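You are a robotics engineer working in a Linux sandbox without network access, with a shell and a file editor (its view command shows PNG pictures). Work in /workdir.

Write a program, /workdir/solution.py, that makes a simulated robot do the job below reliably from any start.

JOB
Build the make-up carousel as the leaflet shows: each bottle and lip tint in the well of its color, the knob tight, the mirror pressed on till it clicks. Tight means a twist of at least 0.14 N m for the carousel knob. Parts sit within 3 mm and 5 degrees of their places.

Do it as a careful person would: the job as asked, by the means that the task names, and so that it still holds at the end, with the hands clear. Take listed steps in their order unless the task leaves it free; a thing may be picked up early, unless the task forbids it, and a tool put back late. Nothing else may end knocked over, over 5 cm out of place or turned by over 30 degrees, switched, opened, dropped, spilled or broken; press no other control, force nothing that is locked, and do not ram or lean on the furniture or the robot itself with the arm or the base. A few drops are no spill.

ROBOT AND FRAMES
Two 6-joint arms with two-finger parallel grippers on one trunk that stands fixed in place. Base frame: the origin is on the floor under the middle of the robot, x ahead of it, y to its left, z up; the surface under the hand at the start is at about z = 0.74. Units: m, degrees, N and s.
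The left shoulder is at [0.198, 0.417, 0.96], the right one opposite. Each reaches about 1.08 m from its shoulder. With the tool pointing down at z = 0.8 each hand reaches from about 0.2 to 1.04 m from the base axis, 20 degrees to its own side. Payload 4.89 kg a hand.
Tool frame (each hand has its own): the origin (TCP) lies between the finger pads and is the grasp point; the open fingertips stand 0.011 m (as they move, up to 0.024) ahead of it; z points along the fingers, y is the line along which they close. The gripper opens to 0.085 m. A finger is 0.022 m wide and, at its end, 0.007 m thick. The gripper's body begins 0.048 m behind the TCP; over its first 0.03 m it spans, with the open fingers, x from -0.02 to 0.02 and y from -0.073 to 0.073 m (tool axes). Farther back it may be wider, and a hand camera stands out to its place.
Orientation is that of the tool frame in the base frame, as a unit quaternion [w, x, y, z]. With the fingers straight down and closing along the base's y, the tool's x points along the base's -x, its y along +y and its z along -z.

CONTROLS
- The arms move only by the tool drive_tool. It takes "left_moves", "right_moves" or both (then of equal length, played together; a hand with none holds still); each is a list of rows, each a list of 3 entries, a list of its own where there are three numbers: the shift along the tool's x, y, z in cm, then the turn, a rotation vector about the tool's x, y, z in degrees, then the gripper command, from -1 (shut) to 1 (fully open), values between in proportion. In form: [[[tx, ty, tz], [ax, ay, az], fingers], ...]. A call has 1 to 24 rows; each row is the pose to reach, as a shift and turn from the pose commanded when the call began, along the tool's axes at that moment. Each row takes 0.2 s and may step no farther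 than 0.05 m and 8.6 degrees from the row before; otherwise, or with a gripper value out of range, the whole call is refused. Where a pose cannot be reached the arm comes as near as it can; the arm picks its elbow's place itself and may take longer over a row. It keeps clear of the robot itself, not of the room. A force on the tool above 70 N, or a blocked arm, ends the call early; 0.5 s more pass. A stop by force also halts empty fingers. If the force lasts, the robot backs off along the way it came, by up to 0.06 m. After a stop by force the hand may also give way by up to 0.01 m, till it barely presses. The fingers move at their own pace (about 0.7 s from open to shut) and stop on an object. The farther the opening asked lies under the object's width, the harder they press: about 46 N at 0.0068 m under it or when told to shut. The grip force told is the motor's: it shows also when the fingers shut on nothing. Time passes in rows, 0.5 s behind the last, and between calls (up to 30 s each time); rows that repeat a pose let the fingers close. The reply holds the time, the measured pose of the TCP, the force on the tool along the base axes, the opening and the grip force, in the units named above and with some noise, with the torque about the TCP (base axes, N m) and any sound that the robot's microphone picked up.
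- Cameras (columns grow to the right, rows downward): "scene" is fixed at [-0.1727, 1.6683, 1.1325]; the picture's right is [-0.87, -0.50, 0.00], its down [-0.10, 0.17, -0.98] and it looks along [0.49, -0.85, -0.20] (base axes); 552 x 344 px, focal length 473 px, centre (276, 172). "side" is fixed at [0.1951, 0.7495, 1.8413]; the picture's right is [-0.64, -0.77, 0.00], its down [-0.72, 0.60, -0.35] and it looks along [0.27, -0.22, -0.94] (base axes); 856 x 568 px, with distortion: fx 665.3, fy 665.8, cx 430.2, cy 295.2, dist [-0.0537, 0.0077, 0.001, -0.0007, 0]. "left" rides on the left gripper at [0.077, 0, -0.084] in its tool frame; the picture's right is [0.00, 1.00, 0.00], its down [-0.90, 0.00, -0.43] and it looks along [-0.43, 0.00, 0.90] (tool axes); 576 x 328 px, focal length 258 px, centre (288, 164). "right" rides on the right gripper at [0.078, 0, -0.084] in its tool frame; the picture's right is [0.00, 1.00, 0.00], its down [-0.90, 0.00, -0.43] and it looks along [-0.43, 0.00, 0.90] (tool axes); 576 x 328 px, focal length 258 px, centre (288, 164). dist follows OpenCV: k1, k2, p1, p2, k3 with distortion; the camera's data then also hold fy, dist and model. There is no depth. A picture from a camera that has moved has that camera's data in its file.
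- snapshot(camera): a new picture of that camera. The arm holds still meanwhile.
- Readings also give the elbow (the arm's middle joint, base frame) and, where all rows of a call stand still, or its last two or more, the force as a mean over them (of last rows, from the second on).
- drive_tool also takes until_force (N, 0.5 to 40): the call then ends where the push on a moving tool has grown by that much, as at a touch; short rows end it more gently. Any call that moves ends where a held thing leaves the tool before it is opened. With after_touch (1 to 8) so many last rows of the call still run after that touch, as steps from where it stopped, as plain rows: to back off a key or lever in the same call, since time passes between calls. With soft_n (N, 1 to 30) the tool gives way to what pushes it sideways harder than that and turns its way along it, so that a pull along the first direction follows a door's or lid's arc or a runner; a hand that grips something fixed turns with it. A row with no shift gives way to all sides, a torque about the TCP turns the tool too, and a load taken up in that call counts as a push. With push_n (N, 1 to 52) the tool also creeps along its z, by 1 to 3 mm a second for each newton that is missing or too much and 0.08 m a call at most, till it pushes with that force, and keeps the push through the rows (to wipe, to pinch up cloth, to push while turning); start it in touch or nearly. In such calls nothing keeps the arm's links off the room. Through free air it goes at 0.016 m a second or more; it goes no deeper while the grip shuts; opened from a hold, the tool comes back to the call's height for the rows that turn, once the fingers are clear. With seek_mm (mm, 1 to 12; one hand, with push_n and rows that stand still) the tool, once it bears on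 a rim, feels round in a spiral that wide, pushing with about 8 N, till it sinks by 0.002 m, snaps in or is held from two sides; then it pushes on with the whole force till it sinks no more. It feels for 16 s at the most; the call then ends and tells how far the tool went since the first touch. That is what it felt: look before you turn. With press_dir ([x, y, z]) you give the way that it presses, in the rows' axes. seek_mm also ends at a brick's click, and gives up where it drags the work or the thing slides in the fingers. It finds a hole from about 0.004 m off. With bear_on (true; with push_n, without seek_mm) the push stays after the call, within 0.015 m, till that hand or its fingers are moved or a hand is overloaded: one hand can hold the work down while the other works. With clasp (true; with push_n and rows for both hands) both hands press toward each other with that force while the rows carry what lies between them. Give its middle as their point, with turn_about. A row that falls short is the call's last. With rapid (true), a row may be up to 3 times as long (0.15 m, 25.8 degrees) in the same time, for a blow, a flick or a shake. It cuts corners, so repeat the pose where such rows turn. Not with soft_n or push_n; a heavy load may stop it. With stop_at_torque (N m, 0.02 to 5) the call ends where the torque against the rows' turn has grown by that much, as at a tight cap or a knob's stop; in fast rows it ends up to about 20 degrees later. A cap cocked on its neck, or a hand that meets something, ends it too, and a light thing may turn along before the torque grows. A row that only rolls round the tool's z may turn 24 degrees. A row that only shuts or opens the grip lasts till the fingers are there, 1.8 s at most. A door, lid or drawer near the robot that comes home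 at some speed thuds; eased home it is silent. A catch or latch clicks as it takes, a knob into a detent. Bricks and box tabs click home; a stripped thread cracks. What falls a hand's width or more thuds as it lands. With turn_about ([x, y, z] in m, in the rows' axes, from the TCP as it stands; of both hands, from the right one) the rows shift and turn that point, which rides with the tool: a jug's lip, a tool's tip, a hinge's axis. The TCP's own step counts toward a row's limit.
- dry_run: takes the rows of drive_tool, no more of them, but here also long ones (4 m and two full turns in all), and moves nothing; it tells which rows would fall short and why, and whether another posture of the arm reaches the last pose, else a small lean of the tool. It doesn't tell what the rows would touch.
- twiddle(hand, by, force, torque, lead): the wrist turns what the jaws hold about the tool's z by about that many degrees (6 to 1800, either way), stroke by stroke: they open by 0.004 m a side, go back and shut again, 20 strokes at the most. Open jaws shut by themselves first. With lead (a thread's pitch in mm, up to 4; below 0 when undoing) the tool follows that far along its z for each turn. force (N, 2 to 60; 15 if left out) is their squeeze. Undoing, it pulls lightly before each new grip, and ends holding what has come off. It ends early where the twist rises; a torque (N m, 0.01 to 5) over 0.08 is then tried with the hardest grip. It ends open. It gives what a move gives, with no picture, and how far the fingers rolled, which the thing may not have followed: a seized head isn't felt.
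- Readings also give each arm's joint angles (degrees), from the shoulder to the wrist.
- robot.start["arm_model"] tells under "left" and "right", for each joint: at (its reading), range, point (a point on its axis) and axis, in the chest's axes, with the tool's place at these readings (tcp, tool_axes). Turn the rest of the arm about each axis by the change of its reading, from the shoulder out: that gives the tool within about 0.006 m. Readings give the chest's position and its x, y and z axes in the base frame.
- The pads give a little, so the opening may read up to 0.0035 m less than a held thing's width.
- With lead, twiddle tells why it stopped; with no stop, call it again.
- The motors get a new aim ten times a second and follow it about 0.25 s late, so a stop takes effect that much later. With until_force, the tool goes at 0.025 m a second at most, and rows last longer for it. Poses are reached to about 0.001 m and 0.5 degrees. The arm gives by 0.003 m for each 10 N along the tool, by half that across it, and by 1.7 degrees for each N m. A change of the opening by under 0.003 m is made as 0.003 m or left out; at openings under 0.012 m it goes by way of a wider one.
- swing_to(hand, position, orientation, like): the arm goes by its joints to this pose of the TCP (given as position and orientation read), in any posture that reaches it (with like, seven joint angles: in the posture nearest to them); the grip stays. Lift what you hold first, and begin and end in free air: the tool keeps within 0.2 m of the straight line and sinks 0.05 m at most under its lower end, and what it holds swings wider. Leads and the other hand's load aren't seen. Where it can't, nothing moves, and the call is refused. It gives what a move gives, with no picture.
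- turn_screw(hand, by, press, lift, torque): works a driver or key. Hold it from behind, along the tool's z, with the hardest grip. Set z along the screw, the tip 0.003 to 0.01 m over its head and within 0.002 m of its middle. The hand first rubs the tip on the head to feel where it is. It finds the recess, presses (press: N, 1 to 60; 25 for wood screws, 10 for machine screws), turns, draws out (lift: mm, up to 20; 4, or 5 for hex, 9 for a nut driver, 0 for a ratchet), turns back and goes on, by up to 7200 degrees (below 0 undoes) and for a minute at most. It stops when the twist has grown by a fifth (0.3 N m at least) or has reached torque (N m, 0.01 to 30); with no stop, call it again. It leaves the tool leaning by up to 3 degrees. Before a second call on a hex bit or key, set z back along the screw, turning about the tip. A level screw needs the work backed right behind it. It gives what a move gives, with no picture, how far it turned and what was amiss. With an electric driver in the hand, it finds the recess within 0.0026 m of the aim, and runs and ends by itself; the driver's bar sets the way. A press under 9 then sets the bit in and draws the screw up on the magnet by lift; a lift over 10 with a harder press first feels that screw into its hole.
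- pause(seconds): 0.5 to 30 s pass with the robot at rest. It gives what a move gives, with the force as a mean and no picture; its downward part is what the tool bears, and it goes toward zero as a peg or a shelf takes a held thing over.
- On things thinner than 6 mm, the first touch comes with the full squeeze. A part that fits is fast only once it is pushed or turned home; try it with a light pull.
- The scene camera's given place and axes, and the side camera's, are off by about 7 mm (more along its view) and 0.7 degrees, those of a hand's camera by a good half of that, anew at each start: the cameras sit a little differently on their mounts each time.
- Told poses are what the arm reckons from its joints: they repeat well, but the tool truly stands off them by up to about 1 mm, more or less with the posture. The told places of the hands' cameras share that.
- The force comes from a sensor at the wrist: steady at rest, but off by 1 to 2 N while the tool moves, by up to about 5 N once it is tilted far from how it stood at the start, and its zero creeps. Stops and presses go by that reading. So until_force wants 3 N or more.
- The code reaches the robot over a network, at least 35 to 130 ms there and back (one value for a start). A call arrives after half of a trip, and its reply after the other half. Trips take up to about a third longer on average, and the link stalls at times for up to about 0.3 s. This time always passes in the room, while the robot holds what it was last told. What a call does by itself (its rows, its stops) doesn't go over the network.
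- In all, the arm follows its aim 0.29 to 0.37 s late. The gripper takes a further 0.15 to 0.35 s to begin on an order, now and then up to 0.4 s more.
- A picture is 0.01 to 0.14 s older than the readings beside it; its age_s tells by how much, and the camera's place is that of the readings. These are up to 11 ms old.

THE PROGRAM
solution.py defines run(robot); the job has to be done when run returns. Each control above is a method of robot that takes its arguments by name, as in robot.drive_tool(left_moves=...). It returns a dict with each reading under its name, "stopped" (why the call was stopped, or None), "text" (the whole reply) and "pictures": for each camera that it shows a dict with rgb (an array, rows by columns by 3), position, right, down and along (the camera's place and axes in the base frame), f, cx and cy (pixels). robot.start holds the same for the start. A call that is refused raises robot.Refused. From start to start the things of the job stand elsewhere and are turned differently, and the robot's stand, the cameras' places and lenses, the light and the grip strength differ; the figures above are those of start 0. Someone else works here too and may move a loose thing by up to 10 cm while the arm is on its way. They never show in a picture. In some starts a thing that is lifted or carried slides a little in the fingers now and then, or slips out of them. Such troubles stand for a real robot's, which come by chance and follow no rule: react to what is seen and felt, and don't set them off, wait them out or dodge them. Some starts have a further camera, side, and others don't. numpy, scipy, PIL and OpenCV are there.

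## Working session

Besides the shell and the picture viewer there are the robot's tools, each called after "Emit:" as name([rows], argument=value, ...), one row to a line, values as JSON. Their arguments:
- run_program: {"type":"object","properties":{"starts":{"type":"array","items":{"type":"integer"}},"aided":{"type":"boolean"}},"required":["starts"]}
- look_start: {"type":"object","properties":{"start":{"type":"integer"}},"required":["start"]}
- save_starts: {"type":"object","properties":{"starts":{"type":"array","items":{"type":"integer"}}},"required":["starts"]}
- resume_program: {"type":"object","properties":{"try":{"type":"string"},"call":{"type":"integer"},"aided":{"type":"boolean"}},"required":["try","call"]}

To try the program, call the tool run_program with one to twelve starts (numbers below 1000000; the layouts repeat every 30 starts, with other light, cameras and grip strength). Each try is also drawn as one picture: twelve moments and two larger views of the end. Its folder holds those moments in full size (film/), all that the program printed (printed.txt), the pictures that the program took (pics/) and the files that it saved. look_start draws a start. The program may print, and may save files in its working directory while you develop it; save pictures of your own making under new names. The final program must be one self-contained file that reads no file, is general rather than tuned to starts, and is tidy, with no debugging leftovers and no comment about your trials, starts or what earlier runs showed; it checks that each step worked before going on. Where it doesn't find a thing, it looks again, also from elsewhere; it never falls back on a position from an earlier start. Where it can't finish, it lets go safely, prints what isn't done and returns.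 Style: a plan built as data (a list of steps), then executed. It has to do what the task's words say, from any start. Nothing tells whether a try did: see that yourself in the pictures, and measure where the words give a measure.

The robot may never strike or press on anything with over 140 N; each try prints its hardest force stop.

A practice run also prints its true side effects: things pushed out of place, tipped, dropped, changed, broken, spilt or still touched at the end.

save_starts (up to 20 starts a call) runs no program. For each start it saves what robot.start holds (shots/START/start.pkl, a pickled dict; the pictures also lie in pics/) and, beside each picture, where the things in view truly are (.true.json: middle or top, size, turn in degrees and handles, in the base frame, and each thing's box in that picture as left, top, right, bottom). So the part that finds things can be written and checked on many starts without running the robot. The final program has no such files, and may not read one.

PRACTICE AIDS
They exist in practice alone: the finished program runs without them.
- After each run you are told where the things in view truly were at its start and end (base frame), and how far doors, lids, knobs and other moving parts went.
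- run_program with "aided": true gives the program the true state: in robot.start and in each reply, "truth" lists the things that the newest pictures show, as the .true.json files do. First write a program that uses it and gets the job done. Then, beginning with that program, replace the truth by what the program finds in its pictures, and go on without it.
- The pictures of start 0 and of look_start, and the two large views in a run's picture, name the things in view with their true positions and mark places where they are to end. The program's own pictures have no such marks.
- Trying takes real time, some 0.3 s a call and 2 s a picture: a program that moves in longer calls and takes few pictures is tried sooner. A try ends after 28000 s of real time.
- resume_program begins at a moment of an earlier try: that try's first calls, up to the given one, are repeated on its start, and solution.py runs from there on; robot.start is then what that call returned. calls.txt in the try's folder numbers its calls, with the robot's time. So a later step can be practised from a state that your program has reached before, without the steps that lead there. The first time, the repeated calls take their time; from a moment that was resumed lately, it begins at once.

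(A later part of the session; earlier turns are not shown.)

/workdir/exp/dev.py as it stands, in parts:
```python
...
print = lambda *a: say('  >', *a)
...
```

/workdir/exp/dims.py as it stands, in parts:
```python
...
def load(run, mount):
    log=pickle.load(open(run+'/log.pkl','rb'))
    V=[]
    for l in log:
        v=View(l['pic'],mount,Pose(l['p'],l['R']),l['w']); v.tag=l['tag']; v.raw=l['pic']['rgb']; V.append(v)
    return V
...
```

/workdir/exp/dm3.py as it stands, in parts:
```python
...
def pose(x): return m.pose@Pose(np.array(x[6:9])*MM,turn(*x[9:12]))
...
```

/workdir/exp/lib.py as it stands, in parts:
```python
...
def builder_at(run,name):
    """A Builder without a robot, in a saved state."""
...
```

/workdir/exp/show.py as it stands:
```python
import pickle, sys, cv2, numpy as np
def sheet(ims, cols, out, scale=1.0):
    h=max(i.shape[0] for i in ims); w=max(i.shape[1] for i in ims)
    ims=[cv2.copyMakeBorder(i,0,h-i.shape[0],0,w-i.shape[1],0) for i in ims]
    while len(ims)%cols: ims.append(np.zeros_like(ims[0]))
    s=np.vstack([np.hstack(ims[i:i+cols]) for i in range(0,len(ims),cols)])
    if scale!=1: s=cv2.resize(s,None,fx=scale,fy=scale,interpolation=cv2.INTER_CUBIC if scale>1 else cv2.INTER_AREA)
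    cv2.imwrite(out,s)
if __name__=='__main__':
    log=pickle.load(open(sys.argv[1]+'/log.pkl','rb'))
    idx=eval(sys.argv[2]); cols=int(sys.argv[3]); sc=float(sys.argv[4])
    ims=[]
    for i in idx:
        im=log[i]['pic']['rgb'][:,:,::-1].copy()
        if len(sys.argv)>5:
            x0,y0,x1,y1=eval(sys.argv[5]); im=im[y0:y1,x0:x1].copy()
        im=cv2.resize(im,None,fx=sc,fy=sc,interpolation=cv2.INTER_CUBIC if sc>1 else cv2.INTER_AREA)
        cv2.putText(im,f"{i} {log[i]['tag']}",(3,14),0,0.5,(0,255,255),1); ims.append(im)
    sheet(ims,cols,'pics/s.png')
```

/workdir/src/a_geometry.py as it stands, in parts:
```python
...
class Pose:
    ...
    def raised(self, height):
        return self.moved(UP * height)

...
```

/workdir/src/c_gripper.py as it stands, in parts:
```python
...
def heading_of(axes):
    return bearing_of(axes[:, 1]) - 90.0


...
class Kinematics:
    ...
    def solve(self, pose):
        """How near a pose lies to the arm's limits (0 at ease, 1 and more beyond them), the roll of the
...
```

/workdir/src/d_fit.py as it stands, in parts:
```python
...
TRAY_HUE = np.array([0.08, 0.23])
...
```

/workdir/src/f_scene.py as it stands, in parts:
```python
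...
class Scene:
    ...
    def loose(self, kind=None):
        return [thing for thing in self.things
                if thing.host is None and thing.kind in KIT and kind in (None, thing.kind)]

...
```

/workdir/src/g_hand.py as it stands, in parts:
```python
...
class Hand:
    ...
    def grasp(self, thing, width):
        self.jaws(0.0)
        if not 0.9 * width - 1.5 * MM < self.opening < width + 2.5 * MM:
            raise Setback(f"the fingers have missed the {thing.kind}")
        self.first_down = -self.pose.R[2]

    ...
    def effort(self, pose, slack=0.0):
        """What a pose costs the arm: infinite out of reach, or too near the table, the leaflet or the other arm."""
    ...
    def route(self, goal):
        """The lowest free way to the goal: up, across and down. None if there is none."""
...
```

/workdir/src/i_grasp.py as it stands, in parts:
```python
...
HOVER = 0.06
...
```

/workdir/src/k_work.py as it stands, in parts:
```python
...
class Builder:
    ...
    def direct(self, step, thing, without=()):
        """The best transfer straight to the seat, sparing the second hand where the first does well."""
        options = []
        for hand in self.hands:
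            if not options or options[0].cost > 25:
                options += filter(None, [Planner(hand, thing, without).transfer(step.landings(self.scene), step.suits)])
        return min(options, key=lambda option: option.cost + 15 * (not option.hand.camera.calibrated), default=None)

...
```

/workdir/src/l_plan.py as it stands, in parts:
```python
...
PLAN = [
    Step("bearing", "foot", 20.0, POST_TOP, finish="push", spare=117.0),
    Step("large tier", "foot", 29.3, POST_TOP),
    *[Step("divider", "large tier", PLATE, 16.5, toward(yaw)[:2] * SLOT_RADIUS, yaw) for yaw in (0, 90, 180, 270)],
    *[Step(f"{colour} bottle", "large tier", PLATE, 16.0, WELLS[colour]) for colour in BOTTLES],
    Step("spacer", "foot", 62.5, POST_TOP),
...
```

```bash
cd /workdir/exp; export OMP_NUM_THREADS=1 OPENBLAS_NUM_THREADS=1; cat > h1.py <<'EOF'
from lib import *
def hue(rgb):
    rgb = cv2.GaussianBlur(np.asarray(rgb, np.float32), (0, 0), 0.7); logs=np.log(rgb+6)
    return np.dstack([logs[..., [0, 2]] - logs[..., 1:2], np.log(rgb.mean(2) + 6)])
P=pickle.load(open('/workdir/runs/033_start47/start.pkl','rb'))
for cam in ('left','right'):
    c=hue(P[cam]['rgb']); 
    if cam=='left':
        print(np.median(c[100:130,160:200].reshape(-1,3),0), np.median(c[290:320,380:400].reshape(-1,3),0), 'wood', np.median(c[270:300,130:160].reshape(-1,3),0),'floor',np.median(c[50:100,450:500].reshape(-1,3),0))
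    on=(np.linalg.norm(c[...,:2]-TRAY_HUE,axis=2)<0.1)&(c[...,2]>3.9); print(cam,on.mean())
for run in sorted(glob.glob('/workdir/runs/03[0-3]*')):
    try: S=pickle.load(open(run+'/cp00.pkl','rb'))
    except: continue
    print(run[-11:], [np.round(h[1],2).tolist() for h in S['hands']])
for n in range(1,6):
    S=pickle.load(open('/workdir/runs/033_start47/st/%03d.pkl'%n,'rb')); print(S['hands'][0][1], S['hands'][0][6][0])
EOF
python h1.py
```

```text
[0.17891979 0.12197185 4.7605343 ] [ 0.23933125 -0.36027408  4.9732356 ] wood [ 0.14374089 -0.12706089  3.7560296 ] floor [ 0.07331252 -0.05437636  4.7906003 ]
left 0.004827235772357724
right 0.1812595274390244
/030_start2 [[0.09000000357627869, 0.25, 4.730000019073486], [0.08, 0.23, 4.7]]
/030_start5 [[0.10000000149011612, 0.1899999976158142, 4.889999866485596], [0.08, 0.23, 4.7]]
/030_start8 [[0.10999999940395355, 0.23999999463558197, 4.769999980926514], [0.08, 0.23, 4.7]]
031_start33 [[0.07000000029802322, 0.25999999046325684, 4.880000114440918], [0.08, 0.23, 4.7]]
031_start36 [[0.07000000029802322, 0.25999999046325684, 4.579999923706055], [0.08, 0.23, 4.7]]
032_start30 [[0.05000000074505806, 0.20999999344348907, 4.960000038146973], [0.08, 0.23, 4.7]]
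032_start34 [[0.1599999964237213, 0.20999999344348907, 4.71999979019165], [0.08, 0.23, 4.7]]
032_start35 [[0.05000000074505806, 0.25, 4.869999885559082], [0.08, 0.23, 4.7]]
032_start36 [[0.07000000029802322, 0.25999999046325684, 4.579999923706055], [0.08, 0.23, 4.7]]
032_start37 [[0.1599999964237213, 0.1899999976158142, 4.809999942779541], [0.08, 0.23, 4.7]]
032_start38 [[0.07999999821186066, 0.23000000417232513, 4.78000020980835], [0.08, 0.23, 4.7]]
032_start39 [[0.05999999865889549, 0.2199999988079071, 4.590000152587891], [0.08, 0.23, 4.7]]
032_start40 [[0.07000000029802322, 0.20999999344348907, 4.650000095367432], [0.08, 0.23, 4.7]]
032_start44 [[0.09000000357627869, 0.1899999976158142, 4.510000228881836], [0.08, 0.23, 4.7]]
032_start55 [[0.03999999910593033, 0.23999999463558197, 4.869999885559082], [0.08, 0.23, 4.7]]
033_start31 [[0.11999999731779099, 0.20999999344348907, 4.840000152587891], [0.08, 0.23, 4.7]]
033_start32 [[0.15000000596046448, 0.20999999344348907, 4.829999923706055], [0.08, 0.23, 4.7]]
033_start33 [[0.09000000357627869, 0.25999999046325684, 4.820000171661377], [0.08, 0.23, 4.7]]
033_start39 [[0.05999999865889549, 0.23000000417232513, 4.590000152587891], [0.08, 0.23, 4.7]]
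033_start41 [[0.09000000357627869, 0.23000000417232513, 4.730000019073486], [0.08, 0.23, 4.7]]
033_start42 [[0.11999999731779099, 0.20000000298023224, 4.789999961853027], [0.08, 0.23, 4.7]]
033_start43 [[0.11999999731779099, 0.23000000417232513, 4.659999847412109], [0.08, 0.23, 4.7]]
033_start45 [[0.07999999821186066, 0.23000000417232513, 4.619999885559082], [0.08, 0.23, 4.7]]
033_start46 [[0.10999999940395355, 0.23999999463558197, 4.900000095367432], [0.08, 0.23, 4.7]]
[0.08 0.23 4.7 ] [0.5404 0.4503 1.2004]
[0.08 0.23 4.7 ] [ 5.3820e-01 -2.0000e-04  1.2013e+00]
[0.08 0.23 4.7 ] [0.4906 0.7996 1.2001]
[0.08 0.23 4.7 ] [ 0.3904 -0.2563  1.1698]
[0.08 0.23 4.7 ] [0.7631 0.299  1.1937]
```

```bash
cd /workdir/exp; export OMP_NUM_THREADS=1 OPENBLAS_NUM_THREADS=1; cat > h2.py <<'EOF'
from lib import *
def hue(rgb):
    rgb = cv2.GaussianBlur(np.asarray(rgb, np.float32), (0, 0), 0.7); logs=np.log(rgb+6)
    return np.dstack([logs[..., [0, 2]] - logs[..., 1:2], np.log(rgb.mean(2) + 6)])
L=[(str(n),pickle.load(open(f'/workdir/shots/{n}/start.pkl','rb'))['pictures']) for n in range(30)]
L+=[(f[-13:-10],pickle.load(open(f,'rb'))) for f in sorted(glob.glob('/workdir/runs/03[23]*/start.pkl'))]
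ims=[]
for n,P in L:
    out=[]
    for cam in ('left','right'):
        c=hue(P[cam]['rgb']).reshape(-1,3); c=c[c[:,2]>3.9]
        H,_,_=np.histogram2d(c[:,0],c[:,1],bins=80,range=[(-0.3,0.5),(-0.3,0.5)]); H=ndimage.uniform_filter(ndimage.gaussian_filter(H,1.5),7)*49/(576*328)
        pk=np.argwhere((H==ndimage.maximum_filter(H,9))&(H>0.02))
        out.append(' '.join('(%.2f %.2f %d%%)'%(-0.295+a*0.01,-0.295+b*0.01,100*H[a,b]) for a,b in sorted(pk,key=lambda p:-p[1])[:2]))
    print(n,' | '.join(out))
EOF
python h2.py
```

```text
0 (0.09 0.24 3%) (-0.01 0.04 27%) | (0.09 0.21 7%) (-0.02 0.02 15%)
1 (0.11 0.23 9%) (0.02 0.02 37%) | (0.16 0.21 20%) (0.09 -0.03 10%)
2 (0.09 0.26 13%) (-0.02 0.07 34%) | (0.12 0.24 15%) (0.05 -0.01 18%)
3 (0.09 0.24 23%) (0.02 -0.01 9%) | (0.12 0.22 14%) (0.04 0.01 16%)
4 (0.14 0.20 17%) (0.05 -0.01 29%) | (0.12 0.21 17%) (0.05 -0.03 15%)
5 (0.12 0.20 12%) (0.02 -0.01 36%) | (0.07 0.23 15%) (-0.01 -0.01 15%)
6 (0.07 0.25 18%) (-0.03 0.06 29%) | (0.07 0.25 16%) (-0.01 0.01 20%)
7 (0.11 0.23 14%) (0.01 0.03 37%) | (0.15 0.18 23%) (0.08 -0.05 9%)
8 (0.12 0.25 30%) (0.05 -0.01 12%) | (0.12 0.24 13%) (0.06 -0.01 20%)
9 (0.10 0.24 15%) (-0.01 0.05 30%) | (0.05 0.26 19%) (-0.01 0.01 18%)
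10 (0.07 0.24 17%) (-0.01 0.03 34%) | (0.10 0.21 19%) (0.03 -0.02 14%)
11 (0.09 0.26 17%) (-0.02 0.07 28%) | (0.12 0.22 16%) (0.06 -0.02 16%)
12 (0.08 0.24 16%) (-0.01 0.04 39%) | (0.11 0.22 19%) (0.03 -0.01 15%)
13 (0.04 0.26 13%) (-0.06 0.05 36%) | (0.02 0.26 19%) (-0.05 0.02 14%)
14 (0.12 0.21 11%) (0.02 0.02 39%) | (0.09 0.23 19%) (0.02 -0.01 8%)
15 (0.12 0.21 16%) (0.02 0.01 34%) | (0.10 0.20 17%) (0.03 -0.03 15%)
16 (0.07 0.25 22%) (0.01 0.01 10%) | (0.12 0.24 3%) (0.06 -0.03 20%)
17 (0.04 0.28 14%) (-0.05 0.06 34%) | (0.09 0.28 17%) (0.03 0.03 20%)
18 (0.11 0.24 9%) (0.01 0.03 24%) | (0.05 -0.05 23%) (0.18 -0.29 12%)
19 (0.16 0.22 12%) (0.06 0.02 37%) | (0.12 0.21 16%) (0.05 -0.02 14%)
20 (0.09 0.24 15%) (-0.01 0.03 32%) | (0.08 0.23 14%) (-0.01 0.01 15%)
21 (0.08 0.25 10%) (-0.03 0.05 38%) | (0.09 0.22 13%) (-0.01 0.02 16%)
22 (0.10 0.21 19%) (-0.01 0.02 36%) | (0.14 0.18 14%) (0.04 -0.01 12%)
23 (0.15 0.18 15%) (0.05 -0.01 36%) | (0.11 0.20 18%) (0.05 -0.05 16%)
24 (0.11 0.23 27%) (0.05 -0.01 13%) | (0.18 0.18 5%) (0.12 -0.08 22%)
25 (0.07 0.25 8%) (-0.03 0.05 28%) | (0.12 0.20 9%) (0.03 -0.01 14%)
26 (0.14 0.18 11%) (0.04 -0.01 40%) | (0.15 0.17 15%) (0.08 -0.06 15%)
27 (0.10 0.25 9%) (0.02 0.03 24%) | (0.14 0.21 5%) (0.05 -0.01 21%)
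28 (0.08 0.24 11%) (-0.02 0.04 39%) | (0.12 0.23 21%) (0.05 -0.01 12%)
29 (0.12 0.18 10%) (0.04 -0.03 38%) | (0.23 0.12 18%) (0.15 -0.09 10%)
t30 (0.08 0.22 6%) (-0.02 0.03 35%) | (0.12 0.20 8%) (0.03 -0.01 24%)
t34 (0.17 0.22 17%) (0.06 0.03 31%) | (0.12 0.23 17%) (0.05 -0.01 17%)
t35 (0.06 0.26 15%) (-0.04 0.07 32%) | (0.04 0.28 14%) (-0.03 0.05 19%)
t36 (0.08 0.27 15%) (-0.02 0.07 35%) | (0.09 0.26 19%) (0.02 0.03 13%)
t37 (0.17 0.18 14%) (0.07 -0.01 38%) | (0.08 0.23 15%) (-0.01 -0.01 15%)
t38 (0.09 0.24 6%) (-0.01 0.03 26%) | (0.14 0.15 2%) (0.03 -0.04 23%)
t39 (0.06 0.25 14%) (-0.02 0.03 29%) | (0.06 0.24 15%) (-0.01 -0.01 19%)
t40 (0.07 0.23 14%) (-0.04 0.05 34%) | (0.08 0.23 17%) (0.01 -0.01 12%)
t44 (0.10 0.21 14%) (-0.01 0.02 36%) | (0.07 0.16 17%) (-0.01 -0.09 12%)
t55 (0.06 0.25 8%) (-0.04 0.05 29%) | (0.12 0.23 7%) (0.02 0.03 17%)
t31 (0.12 0.23 15%) (0.03 0.03 43%) | (0.11 0.23 22%) (0.02 0.03 11%)
t32 (0.16 0.21 12%) (0.05 0.03 38%) | (0.16 0.21 19%) (0.09 -0.03 14%)
t33 (0.09 0.27 25%) (0.02 0.03 11%) | (0.11 0.27 13%) (0.02 0.04 14%)
t39 (0.06 0.25 14%) (-0.02 0.03 29%) | (0.06 0.24 15%) (-0.01 -0.01 19%)
t41 (0.10 0.24 12%) (-0.01 0.04 35%) | (0.12 0.18 13%) (0.05 -0.03 19%)
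t42 (0.12 0.21 15%) (0.03 0.01 36%) | (0.12 0.23 14%) (0.03 0.01 15%)
t43 (0.12 0.24 17%) (0.02 0.04 35%) | (0.12 0.21 20%) (0.05 -0.02 14%)
t45 (0.09 0.24 10%) (-0.01 0.04 34%) | (0.14 0.21 15%) (0.08 -0.03 18%)
t46 (0.12 0.25 10%) (0.03 0.05 27%) | (0.12 0.22 6%) (0.03 -0.01 22%)
t47 (0.18 0.15 15%) (0.09 -0.06 29%) | (0.10 0.20 14%) (0.02 -0.04 19%)
```

```bash
cd /workdir/exp; export OMP_NUM_THREADS=1 OPENBLAS_NUM_THREADS=1; cat > h3.py <<'EOF'
from lib import *
b=builder_at('033_start33','cp07'); h=b.hands[0]; th=b.scene.loose('teal bottle')[0]
print(th.pose.p,h.pose.p,heading_of(h.pose.R),180-h.pose.tilt,h.opening, h.arm.solve(h.pose)[:2], b.hands[1].pose.p, b.hands[1].rest.p)
tr=b.direct(PLAN[7],th); tool=tr.source@tr.grasp.tool; print(tool.p,heading_of(tool.R), h.arm.solve(tool)[:2])
path=h.route(tool.raised(HOVER)); print(path and len(path))
if path:
    for p in path[::2]: print(p.p.round(3),round(heading_of(p.R)),np.round(h.arm.solve(p)[:2],2))
print(h.effort(h.pose), h.effort(h.pose,0.15))
EOF
python h3.py; grep -n dry_run /workdir/runs/033_start33/calls.txt | head -3
```

```text
[0.29703434 0.67705671 0.74832369] [0.5429 0.3985 0.8721] -237.10007794207448 83.01244465097218 0.0279 (np.float64(1.1768781945127875), np.float64(172.4219548628197)) [ 0.3868 -0.7144  1.111 ] [ 0.38688372 -0.71461747  1.11      ]
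[0.29704218 0.67705839 0.80727523] 74.98855444470442 (np.float64(0.0), np.float64(5.144824884371895))
None
inf inf
1:1 0.1 s dry_run
4:4 7.2 s dry_run
7:7 10.1 s dry_run
```

```bash
cd /workdir; for r in runs/02[1-9]* runs/03[0-3]*; do [ -f $r/log.txt ] || continue; echo "$(basename $r): $(grep -c '^CP' $r/log.txt) takes=$(grep -c 'take #' $r/log.txt) :: $(awk '/take #/{n++} /slipped|left the tool|missed the/{ if ($0 ~ /Trying/) printf "[take %d:%s] ", n, substr($0,19,28)}' $r/log.txt)"; done | grep -v 'takes=0'
```

```text
021_start1: 5 takes=5 :: 
024_start1: 0 takes=1 :: 
026_start1: 0 takes=1 :: 
027_start1: 5 takes=5 :: 
028_start1: 0 takes=2 :: [take 2:the fingers have missed the ] 
029_start1: 14 takes=15 :: [take 13:the fingers have missed the ] [take 15:the knob has slipped out of ] 
029_start2: 4 takes=6 :: 
029_start3: 1 takes=1 :: 
030_start2: 10 takes=19 :: [take 1:the bearing has slipped out ] [take 2:the fingers have missed the ] [take 3:the fingers have missed the ] [take 4:the fingers have missed the ] [take 5:the fingers have missed the ] [take 7:the fingers have missed the ] [take 18:the mirror has slipped out o] 
030_start5: 8 takes=10 :: 
030_start8: 5 takes=10 :: [take 4:the large tier has slipped o] 
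031_start33: 11 takes=13 :: [take 2:the fingers have missed the ] 
031_start36: 10 takes=19 :: 
032_start30: 19 takes=21 :: [take 2:the large tier has slipped o] 
032_start34: 19 takes=18 :: 
032_start35: 19 takes=19 :: 
032_start36: 19 takes=21 :: 
032_start37: 19 takes=21 :: [take 20:the fingers have missed the ] 
032_start38: 19 takes=21 :: [take 1:the bearing has slipped out ] 
032_start39: 4 takes=13 :: 
032_start40: 19 takes=20 :: [take 1:the bearing has slipped out ] 
032_start44: 19 takes=19 :: 
032_start55: 19 takes=21 :: [take 1:the fingers have missed the ] 
033_start31: 11 takes=21 :: 
033_start32: 6 takes=9 :: [take 1:the bearing has slipped out ] 
033_start33: 8 takes=20 :: [take 2:the fingers have missed the ] 
033_start39: 8 takes=18 :: 
033_start41: 11 takes=22 :: 
033_start42: 6 takes=16 :: 
033_start43: 6 takes=17 :: [take 2:the fingers have missed the ] [take 9:the divider has slipped out ] 
033_start45: 6 takes=7 :: [take 2:the large tier has slipped o] 
033_start46: 6 takes=6 :: 
```

```bash
cd /workdir; for s in 42 43 45 46; do echo "== $s"; ./lg 033_start$s 150 | grep -v '^#' | grep -v '^host\|^load' | awk '/DROP|slipped/{f=1} f' | head -42; done
```

```text
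== 42
DROP divider 14/30 [667.0,-187.0,858.0]
> Trying again: forced drop of divider.
take #200 divider left c3 lean 7 world 7/8 tip [0,0,23.0] gap 6
seen divider 0.82 [0.46,0.19,-0.06] [0.1,0,0.7] t0
seen divider 0.81 [-0.02,0.02,-0.06] [0,0,0] t0
> divider touch -0.9
> seated divider 0.65 [0.2,0.1,-0.3] 0 True
CP 3 call 231 t=324 cpu=67 pic=63 divider
take #231 divider left c16 lean 15 world 15/15 tip [0,0,23.0] gap 6
seen divider 0.81 [0.43,0.28,-0.04] [0.1,0,0.5] t0
seen divider 0.77 [-0.19,0.12,0.4] [0,0,0.1] t0
> divider touch -0.8
> seated divider 0.5 [0,0,-0.5] 0 True
CP 4 call 260 t=364 cpu=73 pic=72 divider
take #260 divider right c9 lean -0 world 0/0 tip [0,0,23.0] gap 6
seen divider 0.81 [0.3,2.11,-4.04] [0,0,-2.6] t0
seen divider 0.80 [0.01,0.01,0.07] [0,0,0.1] t0
> divider touch 5.4
> divider pressed 3.9
> seated divider 0.66 [-0.5,-0.4,-0.3] 3.9 True
CP 5 call 315 t=434 cpu=82 pic=88 divider
seen divider 0.63 [0.17,0.2,-1.95] [-0.3,0.8,0.5] t89
take #324 divider left c81 lean 52 world 37/53 tip [0,5.0,28.0] gap 6
seen divider 0.79 [-0.08,-0.09,1.26] [0,-0.2,-0.4] t89
! take the washer is no longer where it was
> Trying again: the washer is no longer where it was.
seen divider 0.58 [0.31,0.23,-1.13] [0,-1.2,0.2] t90
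take #357 divider left c81 lean 52 world 38/53 tip [0,5.0,28.0] gap 6
seen divider 0.77 [-0.09,-0.21,1.1] [0.6,-0.3,0.1] t90
seen divider 0.74 [-0.38,0,0.14] [0,-0.2,0] t90
take #381 divider left c29 lean 45 world 45/45 tip [-6.0,0,26.0] gap 6
seen divider 0.16 [4.27,7.47,-4.26] [0,0,0] t0
! accept the divider is no longer where it was
! take the divider is no longer where it was
> Trying again: the divider is no longer where it was.
seen divider 0.59 [0.24,-0.53,-1.53] [0.7,0.4,-0.4] t87
take #406 brown tint left c0 lean -0 world 0/0 tip [0,0,40.0] gap 6
seen brown tint 0.88 [0.03,0.18,0.42] [0,0,0] t0
seen brown tint 0.88 [-0.08,0,0.21] [0,0,0] t0
seen divider 0.59 [-0.12,0.07,-1.01] [0,1.2,0.4] t88
take #435 knob left c10 lean 0 world 0/0 tip [0,0,3.0] gap 6
seen knob 0.75 [0,-0.27,-0.28] [0,0,0] t0
== 43
DROP divider 9/15 [883.0,63.0,856.0]
> Trying again: forced drop of divider.
take #254 divider left c10 lean 7 world 8/7 tip [0,0,23.0] gap 6
seen divider 0.82 [0.19,0.11,-0.66] [0,0,0.2] t0
seen divider 0.81 [-0.03,-0.06,0] [0,0,0] t0
> divider touch 3.1
> divider pressed 1.7
> seated divider 0.49 [-0.5,0.2,-0.3] 1.7 True
CP 4 call 292 t=417 cpu=87 pic=83 divider
take #292 divider left c6 lean -0 world 0/0 tip [5.0,0,23.0] gap 6
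seen divider 0.86 [0.2,-0.28,0.27] [0,0,0.3] t0
seen divider 0.86 [-0.03,-0.11,0.12] [0,0,0.1] t0
> divider touch -0.4
> seated divider 0.7 [-0.1,0.3,-0.6] 0 True
CP 5 call 323 t=463 cpu=92 pic=93 divider
seen divider 0.81 [-0.15,0.18,1.3] [-0.4,-0.6,-0.1] t90
take #333 divider right c103 lean 38 world 52/37 tip [0,7.0,29.0] gap 6
seen divider 0.87 [-0.05,0.73,-1.27] [-0.1,2.9,-0.4] t93
seen divider 0.84 [-0.05,-0.11,0.01] [0,-2.4,-0.1] t90
> divider touch -4.4
> seated divider 0.25 [1.5,3.0,-8.0] 0 True
> Trying again: the divider is not on its seat.
seen divider 0.56 [0.72,-0.3,5.56] [8.5,-2.5,-0.9] t92
take #420 divider left c74 lean 38 world 54/38 tip [0,0,31.0] gap 6
seen divider 0.47 [-1.42,0.71,1.43] [-2.8,4.1,-4.2] t95
seen divider 0.45 [0.33,-0.17,-0.21] [2.0,0.6,2.1] t96
! take the divider has slipped out of the fingers
> Trying again: the divider has slipped out of the fingers.
seen divider 0.58 [-0.48,0.54,-0.49] [-0.8,-0.9,-0.3] t2
take #478 purple tint left c0 lean -0 world 0/0 tip [0,0,30.0] gap 6
seen purple tint 0.85 [0.04,0.02,0.18] [0.1,0,0] t0
seen purple tint 0.85 [0.01,-0.12,-0.1] [0,0,0] t0
seen divider 0.69 [0.03,-0.29,-0.26] [0,0,0.4] t2
take #507 red bottle left c8 lean 23 world 22/23 tip [0,0,35.0] gap 6
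seen red bottle 0.73 [0.17,0.07,-0.19] [0,0,0] t0
seen red bottle 0.70 [0.03,0.04,-0.05] [0,0,0] t0
seen divider 0.71 [0.4,-0.21,0.6] [0.6,0.7,0] t3
take #536 brown tint left c0 lean 0 world 0/0 tip [0,0,40.0] gap 6
seen brown tint 0.79 [-0.62,-0.03,1.39] [0,0,0] t0
seen brown tint 0.73 [-0.08,0,0] [0,0,0] t0
seen divider 0.73 [-0.59,0.45,-0.83] [-1.2,-0.9,-0.2] t2
take #565 yellow bottle left c0 lean -0 world 0/0 tip [0,0,35.0] gap 6
== 45
> Trying again: the large tier has slipped out of the fingers.
take #182 large tier left c15 lean 38 world 38/38 tip [-3.0,6.0,19.0] gap 6
seen large tier 0.83 [-0.4,-0.29,0.19] [0,0,-0.1] t0
seen large tier 0.81 [-0.02,-0.01,-0.01] [0,0,0] t0
> large tier touch -0.2
> seated large tier 0.84 [-0.5,-0.2,-0.1] 0 True
CP 2 call 220 t=307 cpu=93 pic=63 divider
take #220 divider left c11 lean 23 world 22/23 tip [0,0,23.0] gap 6
seen divider 0.69 [-0.53,-0.65,-0.74] [0,0,0.1] t0
seen divider 0.70 [0.05,0.09,-0.05] [0,0,-0.1] t0
> divider touch -0.5
> seated divider 0.66 [0.8,0.9,-0.9] 0 True
CP 3 call 249 t=349 cpu=98 pic=72 divider
take #249 divider right c10 lean 0 world 0/0 tip [5.0,0,23.0] gap 6
seen divider 0.78 [1.6,0.79,-5.4] [0,0,0] t0
seen divider 0.78 [-0.1,-0.04,0.05] [0,0,0] t0
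> caught 1.5
> divider touch 4.2
> divider pressed 1.9
> seated divider 0.68 [0.5,-0.2,0.7] 1.9 True
CP 4 call 318 t=454 cpu=123 pic=91 divider
take #318 divider right c13 lean 15 world 15/15 tip [0,0,23.0] gap 6
seen divider 0.80 [1.48,0.24,-4.28] [0.1,0,0.3] t0
seen divider 0.80 [-0.05,0.03,0.05] [0,0,0.1] t0
DROP divider 3/19 [690.0,-281.0,961.0]
> Trying again: forced drop of divider.
take #345 divider right c13 lean 15 world 15/15 tip [0,0,23.0] gap 6
seen divider 0.82 [1.79,0.07,-4.65] [0,0,0.1] t0
seen divider 0.81 [-0.15,0,0.02] [0,0,0.1] t0
> gauge -7.4
> divider touch 1.1
> seated divider 0.54 [1.2,-0.7,-0.2] 1.1 True
CP 5 call 388 t=562 cpu=150 pic=112 divider
> Trying again: the divider is nowhere to be seen.
> Trying again: the divider is nowhere to be seen.
> Trying again: the divider is nowhere to be seen.
> Trying again: the divider is nowhere to be seen.
> Trying again: the divider is nowhere to be seen.
> Trying again: the divider is nowhere to be seen.
> Trying again: the divider is nowhere to be seen.
> Trying again: the divider is nowhere to be seen.
> Trying again: the divider is nowhere to be seen.
== 46
DROP divider 22/43 [531.0,456.0,858.0]
> Trying again: forced drop of divider.
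take #216 divider left c4 lean 7 world 8/8 tip [0,0,23.0] gap 6
seen divider 0.77 [-0.12,0.15,-0.38] [0,0,-0.1] t0
seen divider 0.78 [0.03,0.01,0.01] [0,0,-0.1] t0
> divider touch -0.6
> seated divider 0.55 [-0.2,0.3,-0.6] 0 True
CP 4 call 256 t=395 cpu=97 pic=74 divider
take #256 divider left c4 lean 7 world 8/8 tip [0,0,23.0] gap 6
seen divider 0.80 [-0.07,0.41,-0.49] [0,0,0.2] t0
seen divider 0.78 [0.01,0.06,0] [0,0,0] t0
> divider touch -0.4
> seated divider 0.68 [-0.1,-0.2,-0.4] 0 True
CP 5 call 286 t=434 cpu=102 pic=84 divider
> Trying again: the divider is nowhere to be seen.
> Trying again: the divider is nowhere to be seen.
> Trying again: the divider is nowhere to be seen.
> Trying again: the divider is nowhere to be seen.
> Trying again: the divider is nowhere to be seen.
> Trying again: the divider is nowhere to be seen.
> Trying again: the divider is nowhere to be seen.
> Trying again: the divider is nowhere to be seen.
> Trying again: the divider is nowhere to be seen.
> Trying again: the divider is nowhere to be seen.
> Stopping: the divider could not be put in its place. Not done: divider,red bottle,teal bottle,yellow bottle,blue bottle,spacer,small tier,washer,kno
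MB 282
```

```bash
cd /workdir; ./lg 033_start32 170 | tail -62 | head -58
```

```text
> seated divider 0.64 [0.5,0.3,-0.7] 0 True
CP 5 call 358 t=517 cpu=127 pic=105 divider
take #358 divider left c26 lean 45 world 45/45 tip [6.0,0,29.0] gap 6
seen divider 0.62 [1.96,0.25,3.26] [-0.3,0,-0.3] t0
#371 uf7.0 z=795.5 F=[-0.5,-0.8,0.2] w=16.0 | 
seen divider 0.65 [-0.21,0.14,-0.86] [0,0,0] t0
load p110 0.76 [0.01,0.11,0.01] [0.1,0,0.1] w4.1 TRUE [-3.0,-2.0,3.0] t90/0
load p111 0.72 [-0.01,-0.01,-0.01] [0,0,0] w4.1 TRUE [-2.0,2.0,3.0] t90/0
host large tier 0.77 [0.5,0.13,0.11] [0.1,0,0.1]
#380 uf5.0 z=843.9 F=[-1.7,-1.7,1.4] w=4.1 | 
load p112 0.82 [0.01,0,0.01] [0,0,0] w4.1 TRUE [-3.0,2.0,3.0] t90/0
host large tier 0.77 [0.02,0.1,0.21] [0,0,0]
#383 uf3.5 z=835.0 F=[-1.1,-1.4,2.2] w=4.1 | 
#384 uf3.5 z=828.7 F=[-1.5,-1.9,3.2] w=4.1 | r 12: TOUCH
> divider touch -0.2
host large tier 0.74 [0.11,0.01,-0.12] [0,0,0]
host large tier 0.8 [0.17,-0.11,0.1] [-0.1,0,-0.1]
> seated divider 0.57 [-4.9,4.9,5.6] 0 True
> Trying again: the divider is not on its seat.
take #402 divider left c2 lean 8 world 7/8 tip [0,0,23.0] gap 6
seen divider 0.53 [-6.73,0.15,0.93] [0,0,0.2] t0
#411 uf7.0 z=836.7 F=[-1.4,-0.7,0.6] w=16.0 | 
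seen divider 0.56 [0.16,0.06,0.04] [0,0,0.3] t0
load p123 0.83 [0,0.17,0] [0,0,0.2] w4.1 TRUE [-2.0,2.0,-3.0] t90/0
load p124 0.77 [0,-0.06,0] [0,0,0.3] w4.1 TRUE [-3.0,1.0,-2.0] t90/0
host large tier 0.91 [-0.02,0.44,0.14] [0,0,0.1]
#420 uf5.0 z=844.5 F=[-0.9,-0.6,0.7] w=4.1 | 
load p125 0.89 [0,0.03,0] [0,0,-0.2] w4.1 TRUE [-2.0,1.0,-2.0] t90/0
host large tier 0.89 [-0.08,0.06,-0.02] [0,0,0]
#423 uf3.5 z=835.7 F=[-1.1,-0.6,0.5] w=4.1 | 
#424 uf3.5 z=835.0 F=[-0.9,-0.8,1.6] w=4.1 | r 5: TOUCH
> divider touch 5.6
#425 uf32.0 z=834.0 F=[-2.4,0.4,9.4] w=4.1 | 
#426 uf24.2 z=833.7 F=[-4.9,1.6,17.2] w=4.1 | 
#427 uf16.4 z=833.6 F=[-7.0,3.1,24.4] w=4.1 | 
#428 uf9.20 z=833.5 F=[-7.4,3.8,31.1] w=4.1 | 
> divider pressed 5.3
host large tier 0.85 [-0.63,0.24,-0.05] [0,0,0]
host large tier 0.81 [-0.16,-0.22,-0.28] [0,0,0.1]
> seated divider 0.43 [-0.1,-0.2,10.7] 5.3 True
#449 uf5.0 z=861.5 F=[-1.4,0.2,2.6] w=0 | r 9: TOUCH
> push touch 5.3
#450 uf40.0 z=860.6 F=[-4.0,2.4,15.9] w=0 | 
#451 uf38.7 z=860.4 F=[-7.4,5.0,28.8] w=0 | 
#452 uf25.8 z=860.2 F=[-9.9,7.3,42.1] w=0 | 
#453 uf12.5 z=860.8 F=[-1.3,0.9,4.8] w=0 | r 3: TOUCH
> pushed 4.6
host large tier 0.84 [-0.09,-0.06,0.17] [0,0,0.3]
host large tier 0.79 [-0.37,0.11,0.17] [0,0,-0.1]
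> seated divider 0.47 [0.2,-0.2,10.8] 4.6 True
#472 uf5.0 z=861.4 F=[-0.9,0.3,3.6] w=0 | r 9: TOUCH
> push touch 5.5
#473 uf40.0 z=860.6 F=[-3.8,2.5,15.9] w=0 | 
#474 uf39.7 z=860.5 F=[-7.9,5.5,30.8] w=0 | 
#475 uf24.8 z=860.3 F=[-10.6,8.7,43.6] w=0 | 
#476 uf12.0 z=861.0 F=[-1.9,0.7,5.3] w=0 | r 3: TOUCH
> pushed 5.1
host large tier 0.85 [-0.07,0.28,0.04] [0,0,0.2]
```

```bash
cd /workdir; cat exp/sub.py; for r in runs/03[0-3]*; do [ -f $r/log.txt ] || continue; echo "$(basename $r): $(awk '/take #/{n++} /Trying again/{ if ($0 !~ /forced|slipped|missed the|nowhere|no way to the teal/) printf "[%d:%s] ", n, substr($0,23,34)}' $r/log.txt)"; done | cut -c1-250; grep -h "touch\|caught\|gauge" runs/032*/log.txt | grep '>' | awk '{k=$2; if ($3=="bottle"||$3=="tint") k=$3; v=$NF; if (v>1.5||v<-2.5) printf "%s:%s ", k, v}'
```

```text
def sub(p,*pairs):
    s=open(p).read()
    for a,b in pairs:
        assert a in s,(p,a[:70])
        s=s.replace(a,b)
    open(p,'w').write(s)
030_start2: [16:ay to the mirror.] [17:ay to the mirror.] 
030_start5: [2:carousel is no longer where it was] [3:carousel is no longer where it was] 
030_start8: [1:large tier is no longer where it w] [2:bearing does not go in.] [5:carousel is no longer where it was] [6:carousel is no longer where it was] [10:ay to the spacer.] [10:spacer is no longer where it was.] 
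031_start33: [5:divider is no longer where it was.] [13:carousel is no longer where it was] 
031_start36: [10:blue bottle is not on its seat.] [11:ay to the large tier.] [12:ay to the large tier.] [13:ay to the large tier.] [14:ay to the large tier.] [15:ay to the large tier.] [16:ay to the large tier.] [17:ay to the large tier.] [18:ay to t
032_start30: [3:large tier is no longer where it w] 
032_start34: 
032_start35: 
032_start36: [5:divider is no longer where it was.] [6:divider is no longer where it was.] [21:mirror is not on its seat.] 
032_start37: [4:divider is no longer where it was.] 
032_start38: 
032_start39: [4:divider is not on its seat.] [13:divider is no longer where it was.] 
032_start40: 
032_start44: 
032_start55: 
033_start31: [13:spacer is not on its seat.] 
033_start32: [8:divider is not on its seat.] 
033_start33: 
033_start39: 
033_start41: 
033_start42: [7:washer is no longer where it was.] [9:divider is no longer where it was.] 
033_start43: [8:divider is not on its seat.] 
033_start45: 
033_start46: 
033_start47: 
bearing:126.2 push:117.5 spacer:81.0 washer:6.0 tint:-2.8 bearing:127.7 push:117.2 washer:5.4 bearing:126.7 push:114.3 washer:5.8 press:1.6 bearing:126.0 push:117.4 spacer:83.5 washer:5.4 caught:2.8 gauge:-2.8 bearing:126.1 push:116.3 spacer:60.5 washer:6.4 press:5.0 bearing:126.3 push:117.6 large:4.3 divider:5.4 spacer:37.7 washer:5.6 bearing:127.6 push:116.1 bearing:129.1 push:113.4 large:122.8 divider:5.2 spacer:83.6 washer:5.2 bearing:126.7 push:118.1 washer:6.1 bearing:127.3 push:124.2 washer:5.7 
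```

```bash
cd /workdir; for r in 032_start36 032_start37 031_start33; do echo == $r; ./lg $r 150 | grep -B5 -A4 "Trying again: the divider is no longer" | grep -v '^!\|^#'; done; for r in runs/032*; do grep -A7 "large tier touch 122\|spacer touch [368]" $r/log.txt | grep -v host | sed 's/ the force on.*//' | cut -c1-120 | head -8; done | head -50
```

```text
== 032_start36
CP 4 call 240 t=344 cpu=87 pic=68 divider
take #240 divider left c9 lean 7 world 7/7 tip [0,0,20.0] gap 6
seen divider 0.35 [3.05,-6.56,-0.45] [0,0,0.1] t0
> Trying again: the divider is no longer where it was.
take #256 divider left c17 lean 0 world 0/0 tip [0,0,27.0] gap 6
seen divider 0.40 [0.31,0.11,0] [0,0,-0.9] t0
seen divider 0.40 [-0.17,0.07,0.66] [0,0,-0.5] t0
> Trying again: the divider is no longer where it was.
take #275 divider left c9 lean 7 world 8/7 tip [0,0,23.0] gap 6
seen divider 0.77 [2.13,-0.25,-0.98] [-0.1,0,-0.5] t0
seen divider 0.79 [0.14,-0.1,-0.76] [0,0,-0.1] t0
== 032_start37
CP 3 call 202 t=284 cpu=66 pic=58 divider
take #202 divider left c10 lean 7 world 8/7 tip [0,0,23.0] gap 6
seen divider 0.36 [6.14,-1.18,-3.76] [-0.1,0,-0.5] t0
> Trying again: the divider is no longer where it was.
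take #220 divider left c10 lean 7 world 8/7 tip [0,0,23.0] gap 6
seen divider 0.76 [0.76,-0.32,-0.57] [0,0,-0.2] t0
seen divider 0.75 [0.02,-0.03,0.01] [0,0,0.1] t0
== 031_start33
CP 3 call 212 t=331 cpu=234 pic=60 divider
take #212 divider left c3 lean -7 world 8/7 tip [-4.0,0,23.0] gap 6
seen divider 0.34 [-1.87,-1.0,-0.25] [-0.1,0,0.4] t0
> Trying again: the divider is no longer where it was.
take #227 divider left c3 lean -8 world 7/7 tip [4.0,0,23.0] gap 6
seen divider 0.80 [-0.64,-0.19,-0.28] [0,0,0.1] t0
seen divider 0.74 [0.68,0.03,0.39] [0,0,0] t0
  > spacer touch 81.0
    #489 drive {'until_force': np.float64(32.0)} z=888.9 F=[0.4, 3.3, 0.5] w=23.9 | 
    #490 drive {'until_force': np.float64(30.6)} z=849.4 F=[1.4, 4.6, 1.5] w=23.9 | 
    #491 drive {'until_force': np.float64(29.6)} z=847.0 F=[0.6, 4.4, 2.7] w=23.9 | 
  > spacer pressed -0.3
  > seated spacer 0.79 [0.2, -0.2, 0.1] 0.0 True
    #500 pause {'seconds': 0.5} z=975.4 F=[-0.8, 0.8, 0.0] w=37.2 | 
  > spacer touch 83.5
    #517 drive {'until_force': np.float64(32.0)} z=890.9 F=[4.5, -1.1, 3.4] w=25.8 | 
    #518 drive {'until_force': np.float64(29.0)} z=850.8 F=[3.4, 0.8, 3.2] w=25.8 | 
    #519 drive {'until_force': np.float64(29.2)} z=846.5 F=[5.6, -1.5, 4.2] w=25.8 | 
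  > spacer pressed 0.4
  > seated spacer 0.79 [1.0, 0.3, 0.2] 0.4 True
    #528 pause {'seconds': 0.5} z=974.6 F=[0.5, 0.5, 0.9] w=37.6 | 
  > spacer touch 60.5
    #471 drive {'until_force': np.float64(32.0)} z=870.0 F=[0.5, -1.1, 0.0] w=24.0 | 
    #472 drive {'until_force': np.float64(31.2)} z=850.1 F=[1.1, -1.0, 0.4] w=24.0 | 
    #473 drive {'until_force': np.float64(30.8)} z=850.1 F=[0.3, -0.4, 5.8] w=24.0 | 
    #474 drive {'until_force': np.float64(25.4)} z=850.1 F=[-0.5, 0.0, 11.1] w=24.0 | 
    #475 drive {'until_force': np.float64(20.1)} z=850.1 F=[-1.3, 0.7, 16.2] w=24.0 | 
    #476 drive {'until_force': np.float64(15.0)} z=850.0 F=[-2.6, 0.8, 21.0] w=24.0 | 
    #477 drive {'until_force': np.float64(10.2)} z=849.9 F=[-4.2, 1.8, 26.0] w=24.0 | 
  > spacer touch 37.7
    #531 drive {'until_force': np.float64(32.0)} z=858.4 F=[0.1, -0.4, -1.5] w=24.1 | 
  > spacer pressed 0.4
  > seated spacer 0.74 [-0.1, 0.7, 0.5] 0.5 True
    #540 pause {'seconds': 0.5} z=985.7 F=[0.3, -0.4, -2.1] w=37.1 | 
CP 11 call 540 t=763 cpu=156 pic=164 small tier
  take #540 small tier left c2 lean 0 world 0/0 tip [-0.0, -0.0, 14.0] gap 6
  > large tier touch 122.8
    #191 drive {'until_force': np.float64(32.0)} z=896.3 F=[3.3, -0.4, -1.3] w=25.9 | 
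    #192 drive {'until_force': np.float64(29.9)} z=856.2 F=[4.7, 0.5, -1.7] w=25.9 | 
    #193 drive {'until_force': np.float64(30.3)} z=817.6 F=[4.9, 0.4, 0.0] w=25.9 | 
    #194 drive {'until_force': np.float64(28.6)} z=817.2 F=[3.3, 1.1, 9.1] w=25.9 | 
    #195 drive {'until_force': np.float64(19.5)} z=817.1 F=[2.1, 1.8, 17.3] w=25.9 | 
    #196 drive {'until_force': np.float64(11.3)} z=816.8 F=[0.9, 2.0, 24.5] w=25.9 | 
    #197 drive {'until_force': np.float64(4.100000000000001)} z=816.8 F=[2.7, 0.9, -1.5] w=25.9 | stopped in row 2: TOUC
```

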